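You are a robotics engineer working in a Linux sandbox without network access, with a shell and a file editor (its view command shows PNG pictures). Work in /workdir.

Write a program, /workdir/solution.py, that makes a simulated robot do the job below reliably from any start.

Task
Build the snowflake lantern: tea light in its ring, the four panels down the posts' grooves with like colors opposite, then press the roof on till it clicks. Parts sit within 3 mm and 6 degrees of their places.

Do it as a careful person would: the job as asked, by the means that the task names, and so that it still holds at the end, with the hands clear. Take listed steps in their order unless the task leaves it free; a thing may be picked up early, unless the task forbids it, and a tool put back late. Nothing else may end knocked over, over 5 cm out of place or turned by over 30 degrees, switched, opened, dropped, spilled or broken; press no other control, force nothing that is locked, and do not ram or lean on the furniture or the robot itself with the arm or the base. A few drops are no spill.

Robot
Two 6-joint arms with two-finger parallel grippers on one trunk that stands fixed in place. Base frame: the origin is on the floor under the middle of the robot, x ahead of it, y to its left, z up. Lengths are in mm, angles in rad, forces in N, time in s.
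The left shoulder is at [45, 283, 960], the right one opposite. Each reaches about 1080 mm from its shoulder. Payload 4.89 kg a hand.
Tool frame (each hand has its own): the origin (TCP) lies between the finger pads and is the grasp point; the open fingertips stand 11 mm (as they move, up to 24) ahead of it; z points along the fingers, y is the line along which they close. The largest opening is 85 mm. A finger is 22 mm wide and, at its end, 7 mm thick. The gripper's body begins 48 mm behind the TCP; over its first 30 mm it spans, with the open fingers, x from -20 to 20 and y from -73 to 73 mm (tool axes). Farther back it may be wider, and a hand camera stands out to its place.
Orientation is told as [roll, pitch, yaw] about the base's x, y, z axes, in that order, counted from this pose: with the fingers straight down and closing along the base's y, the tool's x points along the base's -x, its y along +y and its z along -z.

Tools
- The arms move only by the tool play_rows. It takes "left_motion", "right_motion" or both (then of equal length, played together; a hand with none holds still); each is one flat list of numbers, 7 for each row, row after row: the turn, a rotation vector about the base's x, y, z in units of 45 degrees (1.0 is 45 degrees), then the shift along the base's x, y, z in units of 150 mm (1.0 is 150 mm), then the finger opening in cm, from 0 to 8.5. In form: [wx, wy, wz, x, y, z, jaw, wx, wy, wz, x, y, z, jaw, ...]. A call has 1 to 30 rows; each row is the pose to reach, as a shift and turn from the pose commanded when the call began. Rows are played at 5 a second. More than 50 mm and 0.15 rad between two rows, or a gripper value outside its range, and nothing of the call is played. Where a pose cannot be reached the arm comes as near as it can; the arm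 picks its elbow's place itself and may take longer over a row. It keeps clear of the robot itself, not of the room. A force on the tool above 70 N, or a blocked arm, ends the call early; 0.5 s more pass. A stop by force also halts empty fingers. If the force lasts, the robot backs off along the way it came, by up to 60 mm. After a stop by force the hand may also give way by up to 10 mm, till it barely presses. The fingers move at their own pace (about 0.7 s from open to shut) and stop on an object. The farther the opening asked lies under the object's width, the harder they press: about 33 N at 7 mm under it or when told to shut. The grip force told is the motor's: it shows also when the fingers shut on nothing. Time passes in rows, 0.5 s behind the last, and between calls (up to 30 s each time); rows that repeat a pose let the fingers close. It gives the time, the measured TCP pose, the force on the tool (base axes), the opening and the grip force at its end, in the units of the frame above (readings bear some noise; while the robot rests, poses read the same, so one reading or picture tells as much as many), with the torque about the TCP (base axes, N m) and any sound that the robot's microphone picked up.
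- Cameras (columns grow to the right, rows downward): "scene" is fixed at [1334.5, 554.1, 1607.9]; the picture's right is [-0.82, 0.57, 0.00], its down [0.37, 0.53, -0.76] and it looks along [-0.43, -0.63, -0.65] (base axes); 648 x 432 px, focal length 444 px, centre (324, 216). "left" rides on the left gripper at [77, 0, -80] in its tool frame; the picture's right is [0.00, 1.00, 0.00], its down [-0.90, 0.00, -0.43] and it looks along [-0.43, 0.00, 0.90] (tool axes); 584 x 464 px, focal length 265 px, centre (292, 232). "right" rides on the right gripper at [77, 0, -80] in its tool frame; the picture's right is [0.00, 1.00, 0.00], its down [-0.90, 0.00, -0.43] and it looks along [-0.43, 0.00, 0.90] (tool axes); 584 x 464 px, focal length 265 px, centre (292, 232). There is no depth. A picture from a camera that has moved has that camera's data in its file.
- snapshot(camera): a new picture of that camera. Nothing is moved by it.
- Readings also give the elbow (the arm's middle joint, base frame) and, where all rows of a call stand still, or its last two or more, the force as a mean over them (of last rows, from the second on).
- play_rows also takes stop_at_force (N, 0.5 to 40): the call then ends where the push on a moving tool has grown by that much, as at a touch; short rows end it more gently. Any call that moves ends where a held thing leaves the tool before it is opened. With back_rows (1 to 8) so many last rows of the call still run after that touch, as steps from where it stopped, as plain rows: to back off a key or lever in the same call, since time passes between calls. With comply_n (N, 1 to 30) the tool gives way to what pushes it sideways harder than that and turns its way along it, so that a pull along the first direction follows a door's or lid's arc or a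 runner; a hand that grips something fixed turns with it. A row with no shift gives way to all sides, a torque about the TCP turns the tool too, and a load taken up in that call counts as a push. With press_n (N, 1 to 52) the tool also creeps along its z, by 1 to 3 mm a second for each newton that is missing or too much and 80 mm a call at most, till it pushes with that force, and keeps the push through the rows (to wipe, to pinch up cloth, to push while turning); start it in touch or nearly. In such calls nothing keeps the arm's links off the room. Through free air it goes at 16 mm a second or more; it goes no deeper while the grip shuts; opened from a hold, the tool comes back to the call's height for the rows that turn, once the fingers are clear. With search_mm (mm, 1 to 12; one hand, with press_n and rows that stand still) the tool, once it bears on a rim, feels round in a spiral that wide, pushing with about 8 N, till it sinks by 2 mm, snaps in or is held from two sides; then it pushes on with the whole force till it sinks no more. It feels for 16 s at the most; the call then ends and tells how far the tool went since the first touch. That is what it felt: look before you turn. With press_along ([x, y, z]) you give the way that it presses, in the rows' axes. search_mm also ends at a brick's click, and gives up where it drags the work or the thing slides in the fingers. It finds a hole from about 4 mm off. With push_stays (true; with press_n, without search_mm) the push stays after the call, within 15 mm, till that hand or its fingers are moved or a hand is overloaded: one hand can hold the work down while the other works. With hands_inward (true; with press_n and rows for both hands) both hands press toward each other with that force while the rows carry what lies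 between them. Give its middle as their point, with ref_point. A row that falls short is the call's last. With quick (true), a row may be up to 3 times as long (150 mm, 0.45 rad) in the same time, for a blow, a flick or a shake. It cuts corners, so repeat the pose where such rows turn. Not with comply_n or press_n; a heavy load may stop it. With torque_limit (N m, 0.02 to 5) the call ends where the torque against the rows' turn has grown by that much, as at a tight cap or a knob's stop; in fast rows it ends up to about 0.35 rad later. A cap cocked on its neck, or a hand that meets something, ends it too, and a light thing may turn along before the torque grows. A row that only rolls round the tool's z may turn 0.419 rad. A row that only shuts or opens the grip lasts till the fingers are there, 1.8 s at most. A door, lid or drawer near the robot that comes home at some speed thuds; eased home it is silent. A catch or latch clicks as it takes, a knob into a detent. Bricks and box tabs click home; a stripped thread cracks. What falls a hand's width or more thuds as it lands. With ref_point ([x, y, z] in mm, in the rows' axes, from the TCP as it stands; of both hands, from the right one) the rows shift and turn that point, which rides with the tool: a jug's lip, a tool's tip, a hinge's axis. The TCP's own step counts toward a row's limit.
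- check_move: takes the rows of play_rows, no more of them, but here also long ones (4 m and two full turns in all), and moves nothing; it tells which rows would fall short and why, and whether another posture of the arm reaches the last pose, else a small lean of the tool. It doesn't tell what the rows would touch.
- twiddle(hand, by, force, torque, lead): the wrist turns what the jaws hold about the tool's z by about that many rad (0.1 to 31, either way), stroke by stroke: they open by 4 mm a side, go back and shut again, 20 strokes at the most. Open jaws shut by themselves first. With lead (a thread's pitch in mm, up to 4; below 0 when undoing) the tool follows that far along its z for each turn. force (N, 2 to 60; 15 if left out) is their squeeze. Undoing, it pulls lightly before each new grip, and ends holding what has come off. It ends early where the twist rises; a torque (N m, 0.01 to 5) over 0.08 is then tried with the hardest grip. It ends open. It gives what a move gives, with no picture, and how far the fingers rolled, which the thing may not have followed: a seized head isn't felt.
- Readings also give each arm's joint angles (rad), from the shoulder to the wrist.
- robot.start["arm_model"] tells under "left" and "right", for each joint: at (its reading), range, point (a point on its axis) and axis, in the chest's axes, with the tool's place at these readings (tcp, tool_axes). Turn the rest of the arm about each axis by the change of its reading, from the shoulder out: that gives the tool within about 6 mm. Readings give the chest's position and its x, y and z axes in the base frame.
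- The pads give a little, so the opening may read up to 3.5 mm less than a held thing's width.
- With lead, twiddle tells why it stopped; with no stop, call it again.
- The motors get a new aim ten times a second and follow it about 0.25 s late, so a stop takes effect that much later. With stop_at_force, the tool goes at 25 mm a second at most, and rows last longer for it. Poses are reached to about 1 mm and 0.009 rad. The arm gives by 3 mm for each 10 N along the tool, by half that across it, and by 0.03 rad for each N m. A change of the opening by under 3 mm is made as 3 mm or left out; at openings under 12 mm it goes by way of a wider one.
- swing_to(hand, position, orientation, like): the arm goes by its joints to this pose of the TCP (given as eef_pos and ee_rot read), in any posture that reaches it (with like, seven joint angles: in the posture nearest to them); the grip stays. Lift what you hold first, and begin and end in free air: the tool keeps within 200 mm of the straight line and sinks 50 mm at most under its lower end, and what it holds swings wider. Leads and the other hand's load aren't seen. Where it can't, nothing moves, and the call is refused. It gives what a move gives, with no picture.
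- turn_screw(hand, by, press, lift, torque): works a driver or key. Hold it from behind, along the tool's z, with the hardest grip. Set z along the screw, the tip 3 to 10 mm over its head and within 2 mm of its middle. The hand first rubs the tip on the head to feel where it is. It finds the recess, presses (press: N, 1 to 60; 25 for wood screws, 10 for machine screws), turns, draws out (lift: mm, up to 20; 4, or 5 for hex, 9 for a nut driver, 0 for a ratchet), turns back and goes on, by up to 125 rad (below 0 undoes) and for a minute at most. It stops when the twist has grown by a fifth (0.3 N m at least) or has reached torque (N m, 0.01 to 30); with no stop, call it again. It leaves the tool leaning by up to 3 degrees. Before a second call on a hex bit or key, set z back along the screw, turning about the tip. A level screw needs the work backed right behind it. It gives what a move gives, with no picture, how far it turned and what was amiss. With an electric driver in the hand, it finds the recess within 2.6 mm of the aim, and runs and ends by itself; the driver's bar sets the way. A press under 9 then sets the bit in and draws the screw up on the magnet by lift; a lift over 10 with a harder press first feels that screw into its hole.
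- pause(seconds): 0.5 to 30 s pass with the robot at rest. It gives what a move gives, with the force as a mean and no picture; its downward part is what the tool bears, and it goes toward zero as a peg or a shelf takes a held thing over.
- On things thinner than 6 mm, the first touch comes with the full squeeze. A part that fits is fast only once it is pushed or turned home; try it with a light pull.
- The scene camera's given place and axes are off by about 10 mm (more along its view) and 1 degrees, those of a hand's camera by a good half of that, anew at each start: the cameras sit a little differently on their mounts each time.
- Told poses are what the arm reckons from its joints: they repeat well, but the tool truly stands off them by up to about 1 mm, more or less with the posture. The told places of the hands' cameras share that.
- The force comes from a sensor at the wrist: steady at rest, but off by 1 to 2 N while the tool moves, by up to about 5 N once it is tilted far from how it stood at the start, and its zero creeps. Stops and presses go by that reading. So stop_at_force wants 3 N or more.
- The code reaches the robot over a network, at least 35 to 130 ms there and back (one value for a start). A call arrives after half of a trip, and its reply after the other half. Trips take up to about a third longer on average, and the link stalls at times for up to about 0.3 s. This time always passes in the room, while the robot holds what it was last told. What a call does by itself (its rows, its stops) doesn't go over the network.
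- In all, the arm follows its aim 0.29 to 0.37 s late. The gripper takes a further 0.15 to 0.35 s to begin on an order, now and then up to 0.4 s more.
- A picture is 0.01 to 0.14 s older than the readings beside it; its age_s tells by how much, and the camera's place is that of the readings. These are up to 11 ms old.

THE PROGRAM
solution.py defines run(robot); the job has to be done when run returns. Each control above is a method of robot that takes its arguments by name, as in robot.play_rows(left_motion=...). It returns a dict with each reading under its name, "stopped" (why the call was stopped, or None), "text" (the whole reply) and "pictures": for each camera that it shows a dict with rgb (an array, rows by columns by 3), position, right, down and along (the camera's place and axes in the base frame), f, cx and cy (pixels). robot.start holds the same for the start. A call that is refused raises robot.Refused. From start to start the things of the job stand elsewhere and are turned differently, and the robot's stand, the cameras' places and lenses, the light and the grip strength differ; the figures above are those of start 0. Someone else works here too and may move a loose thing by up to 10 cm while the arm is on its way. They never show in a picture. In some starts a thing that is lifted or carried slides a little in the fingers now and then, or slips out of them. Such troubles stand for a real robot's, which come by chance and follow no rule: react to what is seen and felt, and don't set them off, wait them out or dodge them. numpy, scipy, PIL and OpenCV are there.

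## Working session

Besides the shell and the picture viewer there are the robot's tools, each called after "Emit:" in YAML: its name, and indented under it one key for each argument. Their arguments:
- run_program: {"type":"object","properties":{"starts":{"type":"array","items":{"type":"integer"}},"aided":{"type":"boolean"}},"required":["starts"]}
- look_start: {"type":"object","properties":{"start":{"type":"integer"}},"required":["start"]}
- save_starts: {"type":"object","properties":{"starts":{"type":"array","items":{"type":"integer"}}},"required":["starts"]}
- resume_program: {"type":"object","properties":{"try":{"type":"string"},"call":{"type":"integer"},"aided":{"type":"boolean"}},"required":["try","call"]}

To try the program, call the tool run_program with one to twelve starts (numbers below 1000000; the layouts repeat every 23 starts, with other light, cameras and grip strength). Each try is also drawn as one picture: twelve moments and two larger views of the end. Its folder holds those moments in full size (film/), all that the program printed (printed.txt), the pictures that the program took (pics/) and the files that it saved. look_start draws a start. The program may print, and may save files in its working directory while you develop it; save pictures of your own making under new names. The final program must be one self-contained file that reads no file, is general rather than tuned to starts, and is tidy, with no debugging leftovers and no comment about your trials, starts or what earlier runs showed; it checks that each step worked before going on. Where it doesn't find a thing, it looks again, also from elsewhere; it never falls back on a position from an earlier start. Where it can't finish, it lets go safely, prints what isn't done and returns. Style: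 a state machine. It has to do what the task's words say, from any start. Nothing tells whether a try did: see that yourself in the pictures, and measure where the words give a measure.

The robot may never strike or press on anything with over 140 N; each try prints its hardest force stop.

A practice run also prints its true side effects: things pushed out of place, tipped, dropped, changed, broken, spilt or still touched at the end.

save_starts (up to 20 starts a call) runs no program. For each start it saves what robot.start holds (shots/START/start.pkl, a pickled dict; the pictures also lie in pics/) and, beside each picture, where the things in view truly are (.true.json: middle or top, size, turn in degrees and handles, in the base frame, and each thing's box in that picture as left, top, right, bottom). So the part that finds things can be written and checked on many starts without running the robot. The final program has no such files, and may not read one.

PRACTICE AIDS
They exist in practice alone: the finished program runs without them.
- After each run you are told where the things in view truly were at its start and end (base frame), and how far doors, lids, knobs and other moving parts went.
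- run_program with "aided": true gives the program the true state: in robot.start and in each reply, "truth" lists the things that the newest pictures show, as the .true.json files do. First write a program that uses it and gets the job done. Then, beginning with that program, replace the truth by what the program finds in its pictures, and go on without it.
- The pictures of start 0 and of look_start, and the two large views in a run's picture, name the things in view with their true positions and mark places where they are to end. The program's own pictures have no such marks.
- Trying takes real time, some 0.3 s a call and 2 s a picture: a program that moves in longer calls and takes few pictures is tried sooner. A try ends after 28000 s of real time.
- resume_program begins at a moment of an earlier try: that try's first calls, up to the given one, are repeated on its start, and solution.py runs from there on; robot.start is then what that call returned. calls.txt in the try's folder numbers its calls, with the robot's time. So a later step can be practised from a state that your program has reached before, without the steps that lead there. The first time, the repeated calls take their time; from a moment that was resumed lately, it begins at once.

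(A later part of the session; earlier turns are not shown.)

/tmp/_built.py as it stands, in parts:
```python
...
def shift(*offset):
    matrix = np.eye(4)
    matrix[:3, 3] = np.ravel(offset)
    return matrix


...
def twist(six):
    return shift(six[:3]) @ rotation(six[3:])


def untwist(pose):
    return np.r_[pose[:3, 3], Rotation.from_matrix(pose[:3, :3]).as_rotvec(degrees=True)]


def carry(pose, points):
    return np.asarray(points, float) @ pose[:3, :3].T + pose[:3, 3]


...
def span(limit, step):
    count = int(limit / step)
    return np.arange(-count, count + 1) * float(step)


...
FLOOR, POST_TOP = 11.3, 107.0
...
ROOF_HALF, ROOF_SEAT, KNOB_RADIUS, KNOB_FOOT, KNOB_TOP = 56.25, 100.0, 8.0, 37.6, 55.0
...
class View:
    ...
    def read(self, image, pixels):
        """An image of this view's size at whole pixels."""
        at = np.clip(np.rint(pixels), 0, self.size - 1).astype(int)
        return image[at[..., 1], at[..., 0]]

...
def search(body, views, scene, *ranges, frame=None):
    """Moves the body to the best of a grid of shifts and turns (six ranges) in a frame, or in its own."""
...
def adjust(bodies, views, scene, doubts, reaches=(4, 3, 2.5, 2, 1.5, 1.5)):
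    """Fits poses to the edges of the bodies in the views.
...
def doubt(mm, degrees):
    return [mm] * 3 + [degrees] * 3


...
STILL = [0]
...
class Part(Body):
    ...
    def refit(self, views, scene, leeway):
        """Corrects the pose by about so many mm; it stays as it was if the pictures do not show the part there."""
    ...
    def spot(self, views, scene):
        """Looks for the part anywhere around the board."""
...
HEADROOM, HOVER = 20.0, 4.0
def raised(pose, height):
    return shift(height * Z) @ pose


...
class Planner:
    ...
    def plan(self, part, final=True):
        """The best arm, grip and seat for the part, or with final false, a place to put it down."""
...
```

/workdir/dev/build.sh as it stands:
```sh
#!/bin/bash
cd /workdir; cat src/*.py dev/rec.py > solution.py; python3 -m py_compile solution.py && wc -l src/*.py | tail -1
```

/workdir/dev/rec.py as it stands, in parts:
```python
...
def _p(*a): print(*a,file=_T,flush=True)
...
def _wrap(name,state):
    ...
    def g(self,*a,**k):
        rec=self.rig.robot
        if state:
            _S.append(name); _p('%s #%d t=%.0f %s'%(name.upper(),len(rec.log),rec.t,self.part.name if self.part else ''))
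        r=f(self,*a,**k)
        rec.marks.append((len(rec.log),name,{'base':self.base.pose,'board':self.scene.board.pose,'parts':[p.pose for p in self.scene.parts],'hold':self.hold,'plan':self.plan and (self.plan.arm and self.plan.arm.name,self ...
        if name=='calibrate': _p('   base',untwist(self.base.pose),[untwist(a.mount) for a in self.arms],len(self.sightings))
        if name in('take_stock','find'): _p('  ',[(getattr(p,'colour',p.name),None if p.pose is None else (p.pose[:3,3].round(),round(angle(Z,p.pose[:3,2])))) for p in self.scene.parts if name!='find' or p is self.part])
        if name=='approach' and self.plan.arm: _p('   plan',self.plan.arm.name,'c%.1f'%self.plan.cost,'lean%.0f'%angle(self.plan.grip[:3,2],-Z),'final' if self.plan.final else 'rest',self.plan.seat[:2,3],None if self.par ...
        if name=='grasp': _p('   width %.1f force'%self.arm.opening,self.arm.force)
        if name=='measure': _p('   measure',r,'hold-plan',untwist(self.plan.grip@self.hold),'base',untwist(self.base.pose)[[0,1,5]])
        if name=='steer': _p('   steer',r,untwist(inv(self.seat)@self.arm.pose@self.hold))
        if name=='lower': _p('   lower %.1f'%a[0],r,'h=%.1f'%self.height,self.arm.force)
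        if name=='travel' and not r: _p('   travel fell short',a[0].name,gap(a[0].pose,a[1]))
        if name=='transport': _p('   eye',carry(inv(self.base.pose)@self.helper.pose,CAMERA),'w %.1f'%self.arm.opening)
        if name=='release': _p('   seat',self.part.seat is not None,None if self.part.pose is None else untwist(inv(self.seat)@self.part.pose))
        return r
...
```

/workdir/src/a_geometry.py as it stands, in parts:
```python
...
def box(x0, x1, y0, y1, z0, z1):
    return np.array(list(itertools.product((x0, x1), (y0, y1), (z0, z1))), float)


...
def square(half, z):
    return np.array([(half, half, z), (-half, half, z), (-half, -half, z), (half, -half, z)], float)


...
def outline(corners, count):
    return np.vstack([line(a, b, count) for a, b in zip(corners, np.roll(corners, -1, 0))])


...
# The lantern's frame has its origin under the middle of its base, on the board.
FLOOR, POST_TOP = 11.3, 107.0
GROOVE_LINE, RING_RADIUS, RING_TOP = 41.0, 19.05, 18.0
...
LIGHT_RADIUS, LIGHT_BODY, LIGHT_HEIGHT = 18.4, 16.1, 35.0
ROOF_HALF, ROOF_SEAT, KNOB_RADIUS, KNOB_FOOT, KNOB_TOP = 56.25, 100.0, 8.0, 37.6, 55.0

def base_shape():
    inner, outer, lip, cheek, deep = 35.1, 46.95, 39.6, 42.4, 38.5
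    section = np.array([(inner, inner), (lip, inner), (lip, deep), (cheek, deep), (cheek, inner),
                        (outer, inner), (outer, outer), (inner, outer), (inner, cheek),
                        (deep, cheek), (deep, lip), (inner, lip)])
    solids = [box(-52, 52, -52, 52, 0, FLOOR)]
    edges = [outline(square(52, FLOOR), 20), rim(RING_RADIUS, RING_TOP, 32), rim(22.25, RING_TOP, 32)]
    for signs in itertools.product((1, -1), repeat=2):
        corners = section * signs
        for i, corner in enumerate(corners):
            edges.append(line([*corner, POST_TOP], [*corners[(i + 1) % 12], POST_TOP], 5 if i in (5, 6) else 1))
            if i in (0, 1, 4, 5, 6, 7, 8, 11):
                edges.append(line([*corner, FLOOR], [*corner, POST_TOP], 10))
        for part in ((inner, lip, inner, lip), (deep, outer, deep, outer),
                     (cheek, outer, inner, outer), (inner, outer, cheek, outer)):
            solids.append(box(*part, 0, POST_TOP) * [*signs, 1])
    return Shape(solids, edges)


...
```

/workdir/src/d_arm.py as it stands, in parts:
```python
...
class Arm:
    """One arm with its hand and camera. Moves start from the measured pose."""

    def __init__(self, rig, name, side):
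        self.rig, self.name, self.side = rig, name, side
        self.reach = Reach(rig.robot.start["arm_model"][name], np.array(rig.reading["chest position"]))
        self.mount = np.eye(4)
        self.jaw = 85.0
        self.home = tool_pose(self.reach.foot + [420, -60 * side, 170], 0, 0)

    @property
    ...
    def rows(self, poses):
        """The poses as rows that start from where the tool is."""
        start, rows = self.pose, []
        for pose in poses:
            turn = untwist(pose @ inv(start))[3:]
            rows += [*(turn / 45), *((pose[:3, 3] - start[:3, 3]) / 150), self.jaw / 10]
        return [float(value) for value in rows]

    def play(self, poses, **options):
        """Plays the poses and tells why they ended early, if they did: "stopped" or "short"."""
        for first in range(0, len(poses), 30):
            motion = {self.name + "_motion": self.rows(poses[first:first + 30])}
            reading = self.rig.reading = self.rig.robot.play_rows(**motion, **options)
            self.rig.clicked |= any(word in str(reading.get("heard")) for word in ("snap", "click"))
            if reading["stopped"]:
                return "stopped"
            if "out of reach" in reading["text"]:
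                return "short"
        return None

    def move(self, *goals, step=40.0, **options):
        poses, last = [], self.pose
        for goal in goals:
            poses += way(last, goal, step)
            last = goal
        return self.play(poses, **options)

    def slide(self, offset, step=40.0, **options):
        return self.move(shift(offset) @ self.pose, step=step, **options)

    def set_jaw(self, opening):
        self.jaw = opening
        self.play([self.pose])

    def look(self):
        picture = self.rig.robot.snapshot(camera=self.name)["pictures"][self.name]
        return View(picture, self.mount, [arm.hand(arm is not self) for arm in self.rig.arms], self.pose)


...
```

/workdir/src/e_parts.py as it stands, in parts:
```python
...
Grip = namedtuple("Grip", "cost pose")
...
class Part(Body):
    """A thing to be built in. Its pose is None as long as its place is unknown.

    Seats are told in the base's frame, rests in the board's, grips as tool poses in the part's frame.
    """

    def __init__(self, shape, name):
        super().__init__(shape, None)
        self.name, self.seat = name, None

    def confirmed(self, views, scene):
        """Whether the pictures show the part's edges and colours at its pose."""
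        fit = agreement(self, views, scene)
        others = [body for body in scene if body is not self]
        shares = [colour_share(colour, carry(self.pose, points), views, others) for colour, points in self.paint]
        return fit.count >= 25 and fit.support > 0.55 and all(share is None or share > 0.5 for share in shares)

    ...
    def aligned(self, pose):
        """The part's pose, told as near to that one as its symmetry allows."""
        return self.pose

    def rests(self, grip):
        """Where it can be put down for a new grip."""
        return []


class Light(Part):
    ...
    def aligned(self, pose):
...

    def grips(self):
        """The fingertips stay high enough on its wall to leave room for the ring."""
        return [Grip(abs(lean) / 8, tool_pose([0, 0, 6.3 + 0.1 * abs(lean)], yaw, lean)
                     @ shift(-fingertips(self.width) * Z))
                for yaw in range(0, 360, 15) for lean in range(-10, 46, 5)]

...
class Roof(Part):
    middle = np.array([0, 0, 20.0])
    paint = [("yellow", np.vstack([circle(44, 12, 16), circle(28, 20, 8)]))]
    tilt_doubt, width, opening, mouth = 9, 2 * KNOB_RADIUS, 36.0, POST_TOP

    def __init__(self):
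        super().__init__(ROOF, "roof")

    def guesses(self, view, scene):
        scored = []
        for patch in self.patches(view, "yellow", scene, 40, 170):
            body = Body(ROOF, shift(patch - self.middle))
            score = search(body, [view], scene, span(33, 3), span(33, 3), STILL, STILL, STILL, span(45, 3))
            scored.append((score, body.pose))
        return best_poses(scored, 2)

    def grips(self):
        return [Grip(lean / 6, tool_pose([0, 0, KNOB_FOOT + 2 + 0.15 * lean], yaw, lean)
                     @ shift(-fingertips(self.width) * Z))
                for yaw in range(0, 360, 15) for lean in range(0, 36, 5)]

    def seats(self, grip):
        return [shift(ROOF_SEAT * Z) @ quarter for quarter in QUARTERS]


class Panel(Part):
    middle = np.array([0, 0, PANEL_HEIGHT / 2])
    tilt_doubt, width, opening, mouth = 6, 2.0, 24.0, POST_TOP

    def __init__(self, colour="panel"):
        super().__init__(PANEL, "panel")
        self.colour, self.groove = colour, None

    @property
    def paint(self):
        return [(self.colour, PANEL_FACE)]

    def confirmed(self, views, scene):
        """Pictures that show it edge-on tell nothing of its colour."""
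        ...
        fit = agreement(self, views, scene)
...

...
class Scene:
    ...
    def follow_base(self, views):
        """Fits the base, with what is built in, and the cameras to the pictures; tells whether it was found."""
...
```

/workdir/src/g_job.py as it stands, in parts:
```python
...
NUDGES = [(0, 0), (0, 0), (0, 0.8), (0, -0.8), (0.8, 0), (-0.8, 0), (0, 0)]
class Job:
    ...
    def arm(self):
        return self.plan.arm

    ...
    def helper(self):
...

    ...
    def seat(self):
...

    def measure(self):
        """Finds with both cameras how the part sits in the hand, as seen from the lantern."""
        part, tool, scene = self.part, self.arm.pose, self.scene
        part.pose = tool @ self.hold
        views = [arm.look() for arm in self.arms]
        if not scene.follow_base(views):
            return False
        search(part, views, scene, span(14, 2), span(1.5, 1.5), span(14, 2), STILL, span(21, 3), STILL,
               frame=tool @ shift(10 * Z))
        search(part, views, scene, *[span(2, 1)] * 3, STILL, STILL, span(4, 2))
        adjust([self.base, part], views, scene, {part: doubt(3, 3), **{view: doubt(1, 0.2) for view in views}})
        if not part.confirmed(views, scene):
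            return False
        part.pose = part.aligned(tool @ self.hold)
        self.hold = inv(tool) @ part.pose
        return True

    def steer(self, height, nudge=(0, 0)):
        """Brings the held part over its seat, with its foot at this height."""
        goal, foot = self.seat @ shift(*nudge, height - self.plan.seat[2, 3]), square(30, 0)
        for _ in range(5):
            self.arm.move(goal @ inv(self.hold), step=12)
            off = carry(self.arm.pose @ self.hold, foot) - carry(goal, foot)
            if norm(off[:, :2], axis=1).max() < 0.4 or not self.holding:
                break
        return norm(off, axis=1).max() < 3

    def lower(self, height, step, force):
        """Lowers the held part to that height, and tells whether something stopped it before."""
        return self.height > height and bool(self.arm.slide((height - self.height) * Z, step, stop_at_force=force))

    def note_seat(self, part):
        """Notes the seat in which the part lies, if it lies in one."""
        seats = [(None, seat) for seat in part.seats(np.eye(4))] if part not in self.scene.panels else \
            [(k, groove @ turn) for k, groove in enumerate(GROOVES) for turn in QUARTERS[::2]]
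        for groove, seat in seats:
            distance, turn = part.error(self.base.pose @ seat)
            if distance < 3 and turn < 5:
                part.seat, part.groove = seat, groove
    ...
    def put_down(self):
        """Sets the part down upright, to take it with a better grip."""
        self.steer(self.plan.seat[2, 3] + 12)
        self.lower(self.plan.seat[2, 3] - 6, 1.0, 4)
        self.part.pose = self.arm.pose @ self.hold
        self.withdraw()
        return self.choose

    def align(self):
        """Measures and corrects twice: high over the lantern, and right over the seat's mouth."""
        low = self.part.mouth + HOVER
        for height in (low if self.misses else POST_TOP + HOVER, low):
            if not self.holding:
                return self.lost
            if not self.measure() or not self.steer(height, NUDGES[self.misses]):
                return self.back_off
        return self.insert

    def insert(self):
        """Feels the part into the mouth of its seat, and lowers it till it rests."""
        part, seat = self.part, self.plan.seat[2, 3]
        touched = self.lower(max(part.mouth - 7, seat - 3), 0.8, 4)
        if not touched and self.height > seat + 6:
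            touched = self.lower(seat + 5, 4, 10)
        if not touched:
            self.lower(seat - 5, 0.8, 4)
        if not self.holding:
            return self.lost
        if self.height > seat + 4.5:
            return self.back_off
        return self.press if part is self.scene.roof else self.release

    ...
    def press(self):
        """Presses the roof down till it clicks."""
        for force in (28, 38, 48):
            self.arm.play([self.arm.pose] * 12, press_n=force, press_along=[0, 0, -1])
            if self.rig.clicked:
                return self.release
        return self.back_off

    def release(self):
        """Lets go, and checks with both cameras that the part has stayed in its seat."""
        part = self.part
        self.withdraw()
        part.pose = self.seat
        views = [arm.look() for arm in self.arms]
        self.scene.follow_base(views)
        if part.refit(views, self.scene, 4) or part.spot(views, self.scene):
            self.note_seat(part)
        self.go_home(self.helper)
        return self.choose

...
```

View /workdir/v/a.png

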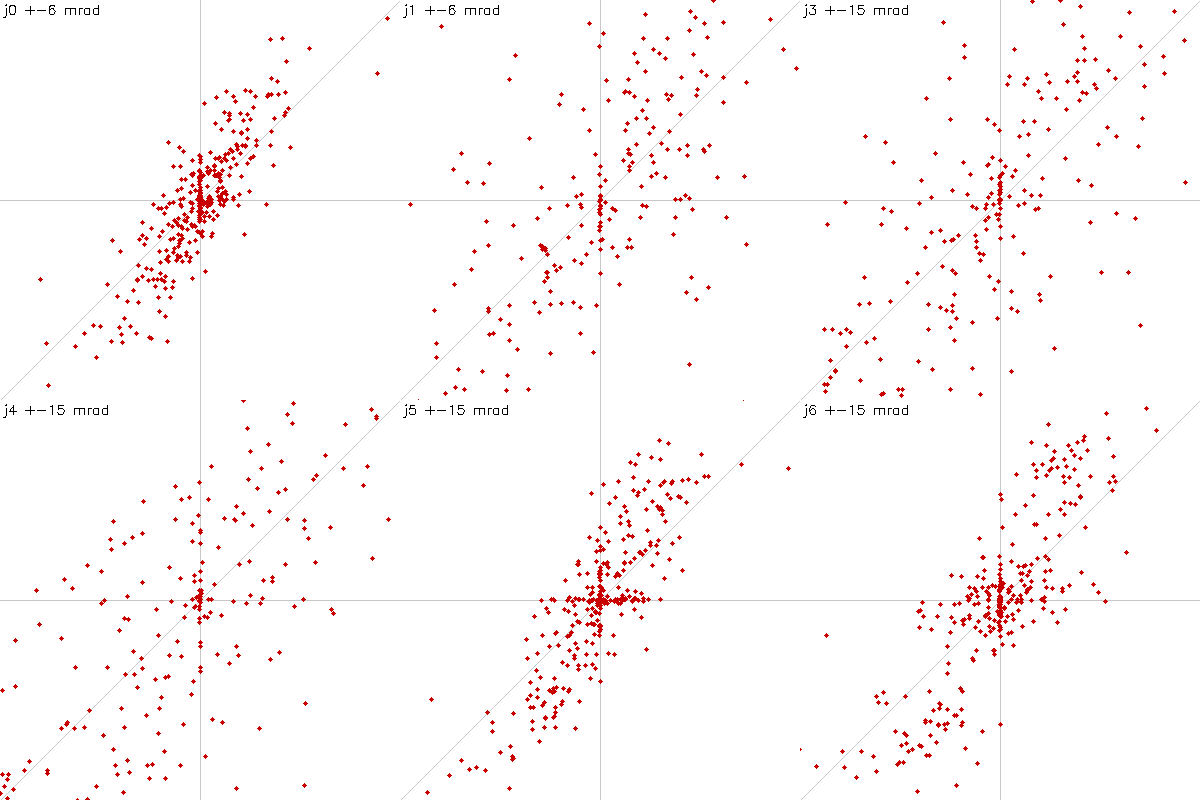

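```bash
cd /workdir && python3 - <<'E'
import re
p='src/d_arm.py'; s=open(p).read()
s=s.replace('''    """One arm with its hand and camera. Moves start from the measured pose."""
''','''    """One arm with its hand and camera."""
''')
s=s.replace('''        self.jaw = 85.0
        self.home''','''        self.aim, self.jaw = self.pose, 85.0
        self.home''')
s=s.replace('''        """The poses as rows that start from where the tool is."""
        start, rows = self.pose, []
        for pose in poses:
            turn = untwist(pose @ inv(start))[3:]
            rows += [*(turn / 45), *((pose[:3, 3] - start[:3, 3]) / 150), self.jaw / 10]
        return [float(value) for value in rows]
''','''        """The poses as rows, which count from the pose that the arm aims at."""
        rows = []
        for pose in poses:
            turn = untwist(pose @ inv(self.aim))[3:]
            rows += [*(turn / 45), *((pose[:3, 3] - self.aim[:3, 3]) / 150), self.jaw / 10]
        return [float(value) for value in rows]

    def note_aim(self, goal):
        """Estimates the aim: near the goal if the tool got there, else where the tool is."""
        miss = untwist(inv(goal) @ self.pose)
        arrived = norm(miss[:3]) < 2 and norm(miss[3:]) < 1 and not self.rig.reading["stopped"]
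        self.aim = goal @ twist(0.35 * miss) if arrived else self.pose
''')
s=s.replace('''            motion = {self.name + "_motion": self.rows(poses[first:first + 30])}
            reading = self.rig.reading = self.rig.robot.play_rows(**motion, **options)
''','''            batch = poses[first:first + 30]
            motion = {self.name + "_motion": self.rows(batch)}
            reading = self.rig.reading = self.rig.robot.play_rows(**motion, **options)
            self.note_aim(batch[-1])
''')
s=s.replace("poses, last = [], self.pose","poses, last = [], self.aim")
s=s.replace("return self.move(shift(offset) @ self.pose, step=step, **options)","return self.move(shift(offset) @ self.aim, step=step, **options)")
s=s.replace("        self.play([self.pose])","        self.play([self.aim])")
open(p,'w').write(s)

p='src/e_parts.py'; s=open(p).read()
s=s.replace('''    def rests(self, grip):
        """Where it can be put down for a new grip."""
        return []
''','''    def settled(self, hold, grip):
        """Its pose in the tool's frame, as far as the pads allow that one."""
        return hold

    def rests(self, grip):
        """Where it can be put down for a new grip."""
        return []
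''')
s=s.replace('''    Seats are told in the base's frame, rests in the board's, grips as tool poses in the part's frame.
    """
''','''    Seats are told in the base's frame, rests in the board's, grips as tool poses in the part's frame.
    """

    held_doubts, held_spins = [2, 2, 2, 1.5, 1.5, 3], STILL
''')
s=s.replace('''    tilt_doubt, width, opening, mouth = 9, 2 * KNOB_RADIUS, 36.0, POST_TOP
''','''    tilt_doubt, width, opening, mouth = 9, 2 * KNOB_RADIUS, 36.0, POST_TOP
    held_spins = span(10, 1)
''')
s=s.replace('''    tilt_doubt, width, opening, mouth = 6, 2.0, 24.0, POST_TOP
''','''    tilt_doubt, width, opening, mouth = 6, 2.0, 24.0, POST_TOP
    held_doubts = [4, 0.7, 4, 0.15, 4, 0.15]
''')
s=s.replace('''    def grips(self):
        return [Grip(lean / 10,''','''    def settled(self, hold, grip):
        return twist(untwist(hold @ grip) * [1, 0, 1, 0, 1, 0]) @ inv(grip)

    def grips(self):
        return [Grip(lean / 10,''')
open(p,'w').write(s)

p='src/g_job.py'; s=open(p).read()
a=s.index('    def measure(self):'); b=s.index('    def lower(self')
s=s[:a]+'''    def measure(self):
        """Finds with both cameras how the part sits in the hand, as seen from the lantern."""
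        part, tool, scene = self.part, self.arm.pose, self.scene
        hold = part.settled(self.hold, self.plan.grip)
        part.pose = tool @ hold
        views = [self.arm.look(), self.helper.look()]
        camera = views[0].pose
        if not scene.follow_base(views):
            return False
        pads = views[0].pose @ inv(camera) @ tool
        part.pose = pads @ hold
        for reach, step, turn in ((3, 1, 4), (14, 2, 21)):
            search(part, views, scene, span(reach, step), STILL, span(reach, step), STILL, span(turn, step), STILL,
                   frame=pads @ shift(10 * Z))
            search(part, views, scene, *[STILL] * 5, part.held_spins)
            adjust([self.base, part], views, scene, {part: part.held_doubts, **{view: doubt(1, 0.2) for view in views}},
                   (3, 2.5, 2, 1.5, 1.5))
            if part.confirmed(views, scene):
                part.pose = part.aligned(tool @ hold)
                self.hold = inv(tool) @ part.pose
                return True
        return False

    def offset(self, goal):
        """How far aside the corners of the held part's foot are from where they would be at the goal."""
        foot = self.part.shape.corners[self.part.shape.corners[:, 2] == 0]
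        return np.abs(carry(inv(goal) @ self.arm.pose @ self.hold, foot) - foot)[:, :2].max()

    def steer(self, goal):
        """Brings the held part to a pose, as closely as the arm can."""
        for attempt in range(12):
            if self.arm.move(goal @ inv(self.hold), step=12) or not self.holding:
                return False
            if self.offset(goal) < 0.3 + 0.03 * attempt:
                break
        return self.offset(goal) < 2

'''+s[b:]
s=s.replace('''        self.steer(self.plan.seat[2, 3] + 12)
''','''        self.arm.move(raised(self.seat, 12) @ inv(self.hold), step=12)
''')
a=s.index('    def align(self):'); b=s.index('    def insert(self')
s=s[:a]+'''    def align(self):
        """Measures and corrects till the pictures show the part right over the mouth of its seat."""
        for _ in range(5):
            if not self.holding:
                return self.lost
            if not self.measure():
                break
            goal = self.seat @ shift(*NUDGES[self.misses], self.part.mouth + HOVER - self.plan.seat[2, 3])
            if self.offset(goal) < 0.7 and abs(self.height - self.part.mouth - HOVER) < 2:
                return self.insert
            if self.height > POST_TOP + HOVER + 2:
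                self.arm.move(raised(goal, POST_TOP - self.part.mouth) @ inv(self.hold), step=12)
            if not self.steer(goal):
                break
        return self.back_off

'''+s[b:]
s=s.replace("self.arm.play([self.arm.pose] * 12,","self.arm.play([self.arm.aim] * 12,")
open(p,'w').write(s)
p='dev/rec.py'; s=open(p).read()
s=s.replace("if name=='steer': _p('   steer',r,","if name=='steer': _p('   steer',r,'#%d off %.2f'%(len(rec.log),self.offset(a[0])),")
open(p,'w').write(s)
E
bash dev/build.sh
```

```text
 1438 total
```

Emit:
run_program:
  starts: [17,3,0,22]

```text
start 17: the program ran to its end; ended at 336 s after 177 calls; force stops 0; side effects: none; picture: runs/011_start17/film.png
truly, at the start (base frame, mm): battery tea light middle [800.0, -253.0, 826.0], turned 81.0 degrees; red lantern panel middle [694.0, 72.0, 856.0], turned -90.0 degrees; green lantern panel middle [782.0, 72.0, 856.0], turned -90.0 degrees; red lantern panel middle [782.0, -36.0, 856.0], turned -90.0 degrees; green lantern panel middle [694.0, -36.0, 856.0], turned -90.0 degrees; lantern roof middle [679.0, -328.0, 837.0], turned 37.0 degrees; lantern base middle [738.0, -150.0, 862.0], turned -90.0 degrees; lantern project board middle [738.0, -150.0, 812.0], turned -90.0 degrees
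truly, at the end (base frame, mm): red lantern panel middle [697.0, -150.0, 868.0], turned -90.0 degrees; green lantern panel middle [738.0, -191.0, 868.0], turned 0.0 degrees; green lantern panel middle [738.0, -109.0, 868.0], turned 0.0 degrees; lantern roof middle [738.0, -150.0, 938.0], turned 0.0 degrees; lantern base middle [738.0, -150.0, 862.0], turned -90.0 degrees
The lantern is built.
t=336 calls=178 {'find': 0, 'approach': 8, 'back_off': 0, 'lost': 0, 'put_down': 0}

start 3: the program ran to its end; ended at 368 s after 204 calls; force stops 0; side effects: none; picture: runs/011_start3/film.png
truly, at the start (base frame, mm): battery tea light middle [892.0, -139.0, 824.0], turned 74.0 degrees; red lantern panel middle [744.0, 172.0, 856.0], turned -90.0 degrees; green lantern panel middle [832.0, 172.0, 856.0], turned -90.0 degrees; red lantern panel middle [832.0, 64.0, 856.0], turned -90.0 degrees; green lantern panel middle [744.0, 64.0, 856.0], turned -90.0 degrees; lantern roof middle [843.0, -265.0, 837.0], turned -81.0 degrees; lantern base middle [788.0, -50.0, 862.0], turned -90.0 degrees
truly, at the end (base frame, mm): green lantern panel middle [788.0, -9.0, 868.0], turned 0.0 degrees; red lantern panel middle [747.0, -50.0, 868.0], turned -90.0 degrees; green lantern panel middle [788.0, -91.0, 868.0], turned 0.0 degrees; lantern roof middle [788.0, -50.0, 938.0], turned -90.0 degrees
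The lantern is built.
t=368 calls=205 {'find': 0, 'approach': 7, 'back_off': 0, 'lost': 0, 'put_down': 1}

start 0: the program ran to its end; ended at 534 s after 296 calls; force stops 0; side effects: none; picture: runs/011_start0/film.png
truly, at the start (base frame, mm): battery tea light middle [728.0, -29.0, 822.0], turned 88.0 degrees; red lantern panel middle [794.0, 222.0, 856.0], turned -90.0 degrees; green lantern panel middle [882.0, 222.0, 856.0], turned -90.0 degrees; red lantern panel middle [882.0, 114.0, 856.0], turned -90.0 degrees; green lantern panel middle [794.0, 114.0, 856.0], turned -90.0 degrees; lantern roof middle [938.0, -254.0, 836.0], turned -39.0 degrees; lantern base middle [838.0, 0.0, 862.0], turned -90.0 degrees
truly, at the end (base frame, mm): red lantern panel middle [872.0, 1.0, 868.0], turned -89.0 degrees; green lantern panel middle [831.0, 41.0, 868.0], turned -179.0 degrees; red lantern panel middle [790.0, 0.0, 868.0], turned -89.0 degrees; green lantern panel middle [832.0, -41.0, 868.0], turned -179.0 degrees; lantern roof middle [831.0, 0.0, 938.0], turned 1.0 degrees
The lantern is built.
t=534 calls=297 {'find': 0, 'approach': 10, 'back_off': 0, 'lost': 0, 'put_down': 0}

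start 22: the program ran to its end; ended at 373 s after 202 calls; force stops 0; side effects: none; picture: runs/011_start22/film.png
truly, at the start (base frame, mm): battery tea light middle [943.0, 186.0, 824.0], turned 158.0 degrees; red lantern panel middle [794.0, 272.0, 856.0], turned -90.0 degrees; green lantern panel middle [882.0, 272.0, 856.0], turned -90.0 degrees; red lantern panel middle [882.0, 164.0, 856.0], turned -90.0 degrees; green lantern panel middle [794.0, 164.0, 856.0], turned -90.0 degrees; lantern roof middle [869.0, -99.0, 837.0], turned 93.0 degrees; lantern base middle [838.0, 50.0, 862.0], turned -90.0 degrees
truly, at the end (base frame, mm): red lantern panel middle [878.0, 50.0, 868.0], turned 90.0 degrees; green lantern panel middle [837.0, 9.0, 868.0], turned 0.0 degrees; red lantern panel middle [797.0, 50.0, 868.0], turned 90.0 degrees; green lantern panel middle [837.0, 91.0, 868.0], turned 0.0 degrees; lantern roof middle [838.0, 50.0, 938.0], turned 90.0 degrees
The lantern is built.
t=373 calls=203 {'find': 0, 'approach': 7, 'back_off': 0, 'lost': 0, 'put_down': 1}
```

```bash
cd /workdir && grep -v "conf\|stopped in row" runs/011_start0/trace.txt | cut -c1-150 | head -150
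```

```text
SURVEY #1 t=0 
CALIBRATE #3 t=2 
   base [837.6   0.5 810.1   0.    0.    0.1] [array([ 6.9,  0.9, 11.6,  0.8, -0.1, -0.1]), array([ 1.1,  0.8,  0.8, -0.1, -0.3, -0. ])] 8
TAKE_STOCK #19 t=41 
   [('tea light', (array([734., -29., 807.]), 19)), ('green', (array([796., 115., 810.]), 2)), ('red', (array([884., 115., 809.]), 2)), ('red', (array
CHOOSE #19 t=41 
APPROACH #20 t=46 tea light
   plan left c1.7 lean5 final [0. 0.] (array([732.8, -28.6, 807.5]), 20)
GRASP #22 t=52 tea light
   width 36.9 force [1.5 0.  1.1]
TRANSPORT #26 t=59 tea light
   eye [  -0.3 -238.6   93.9] w 36.9
ALIGN #29 t=68 tea light
   measure True hold-plan [ 0.5  0.5 -1.3  0.5  0.2 -0.1] base [837.8   0.3   0. ]
   steer True #33 off 0.29 [-0.   0.2 10.9 -0.2 -0.2  0.2]
   measure True hold-plan [ 0.9  0.8 -0.9  0.3 -0.2 -0.1] base [837.9   0.5   0. ]
INSERT #35 t=72 tea light
   lower 11.0 False h=12.2 [0.6 0.2 2.9]
   lower 6.3 True h=12.2 [1.4 0.  1.2]
RELEASE #37 t=77 tea light
   seat True [ 0.4  0.3  1.   0.5 -0.7  0. ]
CHOOSE #42 t=85 tea light
APPROACH #43 t=90 panel
   plan left c5.2 lean35 final [41. -0.] (array([795.9, 220.2, 810.4]), 2)
GRASP #45 t=95 panel
   width 2.1 force [2.8 0.  0.1]
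TRANSPORT #49 t=101 panel
   eye [-197.6   -0.1  182.3] w 2.1
ALIGN #52 t=109 panel
   measure True hold-plan [ 2.8  0.8  0.2  0.  -0.9 -0. ] base [837.3   0.4   0.1]
   steer True #59 off 0.35 [-0.1 -0.2 99.  -0.2 -0.2 -0.2]
   measure True hold-plan [ 2.7  0.8  0.5  0.  -0.9  0. ] base [837.2   0.4   0.1]
INSERT #61 t=115 panel
   lower 100.0 False h=100.5 [2.  0.2 0.2]
   lower 16.3 False h=15.9 [1.8 0.4 0. ]
   lower 6.3 True h=13.0 [ 2.  -0.3  1.7]
RELEASE #64 t=126 panel
   seat True [-0.8 -0.8  0.9 -0.3  0.1  0.1]
CHOOSE #69 t=134 panel
APPROACH #70 t=138 panel
   plan right c1.3 lean10 final [ -0. -41.] (array([795.9, 114.6, 810. ]), 2)
GRASP #72 t=142 panel
   width 2.1 force [ 0.4 -0.5  1.3]
TRANSPORT #76 t=149 panel
   eye [ -0.3 197.3 182.9] w 2.1
ALIGN #79 t=160 panel
   measure True hold-plan [-0.6  0.   0.6 -0.1  0.  -0. ] base [837.8   0.5   0.1]
   steer True #89 off 0.37 [ -0.4   0.  100.2  -0.2  -0.1   0.1]
   measure True hold-plan [-0.3 -0.1  0.6 -0.  -0.   0. ] base [838.    0.5   0.1]
INSERT #91 t=168 panel
   lower 100.0 False h=99.7 [-0.4 -0.5 -0.6]
   lower 16.3 False h=15.7 [-0.4 -0.3 -0.2]
   lower 6.3 True h=12.4 [-0.5 -0.5  1.1]
RELEASE #94 t=180 panel
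   seat True [-1.   0.   0.9 -0.   0.4 -0.6]
CHOOSE #99 t=188 panel
APPROACH #100 t=192 panel
   plan left c0.8 lean5 final [ 0. 41.] (array([883.2, 222.7, 809.4]), 2)
GRASP #102 t=196 panel
   width 2.1 force [1.3 0.2 0.6]
TRANSPORT #106 t=203 panel
   eye [   0.  -197.7  183.1] w 2.1
ALIGN #109 t=214 panel
   measure True hold-plan [-1.7  0.2  1.4  0.   0.1 -0.1] base [837.5   0.1   0. ]
   steer True #123 off 0.39 [-0.3  0.2 99.9 -0.1  0.2 -0.2]
   measure True hold-plan [-1.5  0.3  1.2  0.   0.1 -0.1] base [837.5  -0.1   0. ]
INSERT #125 t=226 panel
   lower 100.0 False h=100.2 [0.9 0.1 0.4]
   lower 16.3 False h=16.0 [1.1 0.  0.3]
   lower 6.3 True h=12.6 [1.1 0.  1.5]
RELEASE #128 t=237 panel
   seat True [-1.3 -0.9  0.8 -0.6  0.1  0. ]
CHOOSE #133 t=245 panel
APPROACH #134 t=249 panel
   plan left c0.9 lean0 final [-41.   0.] (array([883.2, 114.8, 809.4]), 2)
GRASP #136 t=254 panel
   width 2.1 force [2.9 0.  0.5]
TRANSPORT #140 t=260 panel
   eye [-271.7  -61.3  182.4] w 2.1
ALIGN #143 t=268 panel
   measure True hold-plan [ 0.1  0.5  1.4 -0.1 -0.4 -0. ] base [837.    0.8   0.1]
   steer True #148 off 0.27 [ 0.2 -0.2 99.7  0.   0.1  0. ]
   measure True hold-plan [-0.2  0.9  0.6  0.  -0.2  0. ] base [836.9   0.7   0.1]
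INSERT #150 t=271 panel
   lower 100.0 False h=100.2 [0.8 0.1 1. ]
   lower 16.3 False h=15.9 [0.7 0.  0.4]
   lower 6.3 True h=11.9 [ 0.6 -0.1  1.5]
RELEASE #153 t=282 panel
   seat False [ 4.1  1.4  2.1  0.6 -0.3  0.3]
CHOOSE #158 t=290 panel
APPROACH #159 t=294 panel
   plan left c1.0 lean5 final [-41.   0.] (array([794.6,   4.9, 823.5]), 1)
GRASP #161 t=298 panel
   width 2.1 force [0.7 0.5 1.3]
TRANSPORT #165 t=305 panel
   eye [-271.9  -61.   182. ] w 2.1
ALIGN #168 t=314 panel
   measure True hold-plan [-4.9  0.5 -1.  -0.   0.4 -0.1] base [834.3   0.2   0.2]
   steer True #172 off 0.14 [ 0.1  0.1 99.6  0.1  0.2 -0. ]
   measure True hold-plan [-5.3  0.8 -1.4  0.   0.6 -0.1] base [834.    0.3   0.1]
INSERT #174 t=316 panel
   lower 100.0 False h=100.2 [0.  0.2 0.5]
   lower 16.3 False h=15.9 [0.7 0.2 0.8]
   lower 6.3 True h=11.8 [0.9 0.1 1.6]
RELEASE #177 t=328 panel
   seat False [ 3.5  0.5  1.7  0.5 -0.2  0.5]
CHOOSE #182 t=335 panel
APPROACH #183 t=339 panel
   plan left c0.9 lean0 final [-41.   0.] (array([792.8,   3.2, 823.1]), 1)
GRASP #185 t=344 panel
   width 2.1 force [0.5 0.3 0.8]
TRANSPORT #189 t=350 panel
   eye [-272.5  -60.9  182.1] w 2.1
ALIGN #192 t=359 panel
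   measure True hold-plan [-3.4  0.1  0.2  0.1  0.5  0. ] base [832.9  -0.1   0.4]
   steer True #204 off 0.46 [ 0.5  0.1 99.8  0.3 -0.1 -0.2]
   measure True hold-plan [-3.6  0.5 -0.8  0.   0.5 -0.1] base [832.7   0.2   0.5]
INSERT #206 t=369 panel
   lower 100.0 False h=100.2 [0.8 0.1 0.8]
   lower 16.3 False h=16.1 [0.9 0.4 0.9]
   lower 6.3 True h=11.9 [1.  0.1 1.8]
RELEASE #209 t=380 panel
   seat False [ 4.   0.7  1.8  0.6 -0.1  0.3]
CHOOSE #214 t=387 panel
APPROACH #215 t=392 panel
   plan left c0.7 lean0 final [-41.   0.] (array([791. ,   3.9, 823.2]), 1)
GRASP #217 t=396 panel
   width 2.1 force [1.4 0.7 1. ]
TRANSPORT #221 t=402 panel
   eye [-272.7  -59.4  181.7] w 2.1
ALIGN #224 t=412 panel
   measure True hold-plan [-3.7  0.4 -1.4  0.1 -0.  -0. ] base [831.4   0.    0.9]
   steer True #228 off 0.07 [-0.1  0.  99.4  0.1  0.1  0. ]
   measure True hold-plan [-4.1  0.8 -1.6  0.   0.2 -0. ] base [831.6   0.1   0.8]
INSERT #230 t=414 panel
   lower 100.0 False h=100.6 [1.5 0.3 0.7]
   lower 16.3 False h=16.0 [0.9 0.5 0.9]
   lower 6.3 True h=11.9 [0.8 0.1 2.2]
RELEASE #233 t=426 panel
   seat False [ 3.9  0.8  1.7  0.5  0.1 -0.1]
CHOOSE #238 t=433 panel
APPROACH #239 t=437 panel
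   plan left c0.5 lean0 final [-41.   0.] (array([789.7,   3.2, 823.1]), 1)
GRASP #241 t=442 panel
   width 2.1 force [2.3 0.  0.8]
TRANSPORT #245 t=448 panel
   eye [-272.9  -58.2  182.1] w 2.1
ALIGN #248 t=457 panel
   measure True hold-plan [-4.4  0.8 -1.4  0.   0.  -0.1] base [830.3   0.2   1.3]
   steer True #256 off 0.40 [  0.4   0.2 100.1  -0.   -0.1  -0.1]
```

View /workdir/runs/011_start0/film.png

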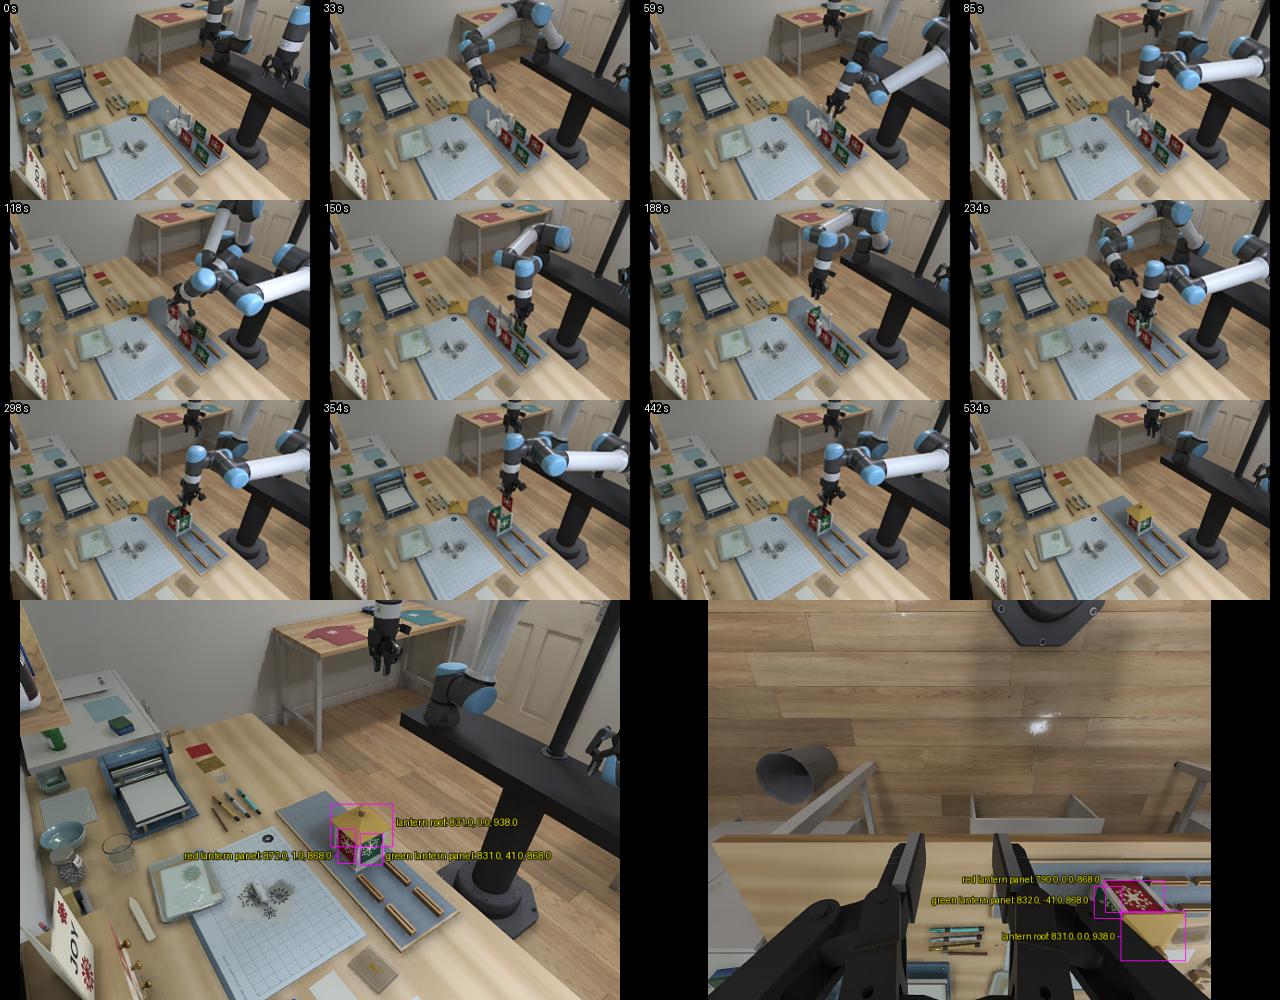

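```bash
cd /workdir && grep -v "conf\|stopped in row" runs/011_start0/trace.txt | cut -c1-150 | tail -22; grep -A3 "APPROACH" runs/011_start17/trace.txt | cut -c1-150 | grep -v "^--\|width"; grep -h "seat [TF]" runs/011_start{17,3,22}/trace.txt
```

```text
RELEASE #261 t=475 panel
   seat True [ 0.9  1.   1.9  0.6 -0.1 -0.1]
CHOOSE #266 t=482 panel
APPROACH #267 t=486 roof
   plan right c1.4 lean5 final [0. 0.] (array([ 937.6, -252.6,  808.5]), 3)
GRASP #269 t=491 roof
   width 15.6 force [-0.5 -0.2  0.3]
TRANSPORT #273 t=497 roof
   eye [-164.7  172.   181.8] w 15.6
ALIGN #276 t=505 roof
   measure True hold-plan [-1.  -0.7  0.4 -0.4  0.4  0.1] base [830.5   1.    1.5]
   steer True #286 off 0.40 [-0.4 -0.1 11.2 -0.2  0.  -0.1]
   measure True hold-plan [-0.7 -0.4  0.3 -0.2  0.4  0.2] base [830.4   1.3   1.5]
INSERT #288 t=514 roof
   lower 100.0 False h=101.5 [-0.4  0.6  2.4]
   lower 95.0 True h=101.5 [-0.5  0.2  0.9]
PRESS #290 t=519 roof
     [call 290] None | snap
RELEASE #291 t=522 roof
   seat True [0.2 0.4 0.7 0.1 0.2 0.1]
CHOOSE #296 t=530 roof
FINISH #297 t=534 roof
APPROACH #20 t=48 tea light
      conf tea light False ['0.14/88']
      conf tea light True ['0.99/86']
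   plan right c0.4 lean0 final [0. 0.] (array([ 796.8, -275.6,  808.8]), 0)
APPROACH #23 t=56 tea light
      conf tea light False ['0.29/87']
      conf tea light True ['0.98/88']
   plan right c0.3 lean0 final [0. 0.] (array([ 789.3, -318.4,  808.9]), 0)
APPROACH #26 t=64 tea light
      conf tea light True ['1.00/87']
   plan right c0.3 lean0 final [0. 0.] (array([ 789.3, -318.2,  808.9]), 0)
GRASP #28 t=68 tea light
APPROACH #48 t=103 panel
      conf panel True ['1.00/40']
   plan right c0.5 lean0 final [41. -0.] (array([784.7, -35.3, 808.7]), 2)
GRASP #50 t=107 panel
APPROACH #73 t=148 panel
      conf panel True ['1.00/41']
   plan right c0.2 lean0 final [ -0. -41.] (array([784.9,  72.9, 808.2]), 2)
GRASP #75 t=153 panel
APPROACH #97 t=195 panel
      conf panel True ['0.95/40']
   plan right c0.2 lean0 final [ 0. 41.] (array([696.6, -35.1, 808.5]), 2)
GRASP #99 t=199 panel
APPROACH #121 t=241 panel
      conf panel True ['1.00/39']
   plan right c0.5 lean0 final [-41.   0.] (array([696.4,  73. , 809.3]), 2)
GRASP #123 t=245 panel
APPROACH #145 t=286 roof
      conf roof True ['0.87/122']
   plan right c0.0 lean0 final [0. 0.] (array([ 679.2, -327.8,  808.3]), 0)
GRASP #147 t=290 roof
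   seat True [ 0.1 -0.3  0.9 -0.9  0.   0. ]
   seat True [-0.1 -0.5  1.2 -0.2  0.1  0.4]
   seat True [ 1.2 -0.5  1.  -0.1  0.1  0.2]
   seat True [ 0.3 -1.2  1.6 -0.7  0.2 -0.1]
   seat True [ 2.2  0.   1.4  0.2  0.1 -0.2]
   seat True [-0.1  0.2  0.7  0.1  0.  -0.1]
   seat True [ 0.1 -0.1  0.6 -0.6 -0.5  0.1]
   seat True [-0.2  0.6  1.3  0.1  0.4 -0.4]
   seat True [ 0.1 -0.8  1.2 -0.3  0.3  0.1]
   seat True [ 0.3  0.9  1.   0.5 -0.1  0.3]
   seat True [ 1.8  0.9  1.5  0.7 -0.1 -0.3]
   seat True [ 0.6  0.   1.1 -0.2 -0.3 -0.1]
   seat True [-0.1 -0.6  0.8 -1.2 -0.3  0. ]
   seat True [ 2.2  0.3  1.1  0.3 -0.  -0.2]
   seat True [ 0.4 -0.3  0.9 -0.4  0.  -0. ]
   seat True [2.1 0.9 0.9 0.6 0.2 0.1]
   seat True [-1.2 -0.5  2.2 -0.5 -0.2 -0.3]
   seat True [ 0.6  0.5  0.9  0.2 -0.2  0.2]
```

```bash
cd /workdir && python3 - <<'E'
p='src/g_job.py'; s=open(p).read()
s=s.replace("if part.refit(views, self.scene, 4) or part.spot(views, self.scene):","if part.refit(views, self.scene, 1) or part.spot(views, self.scene):")
open(p,'w').write(s)
p='src/a_geometry.py'; s=open(p).read()
s=s.replace("FLOOR, POST_TOP = 11.3, 107.0","FLOOR, POST_TOP = 12.0, 107.0")
s=s.replace("solids = [box(-52, 52, -52, 52, 0, FLOOR)]","solids = [box(-52, 52, -52, 52, 0, FLOOR - 0.7)]")
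s=s.replace("edges = [outline(square(52, FLOOR), 20),","edges = [outline(square(52, FLOOR - 0.7), 20),")
s=s.replace("56.25, 100.0, 8.0","56.25, 100.7, 8.0")
open(p,'w').write(s)
E
bash dev/build.sh
```

```text
 1438 total
```

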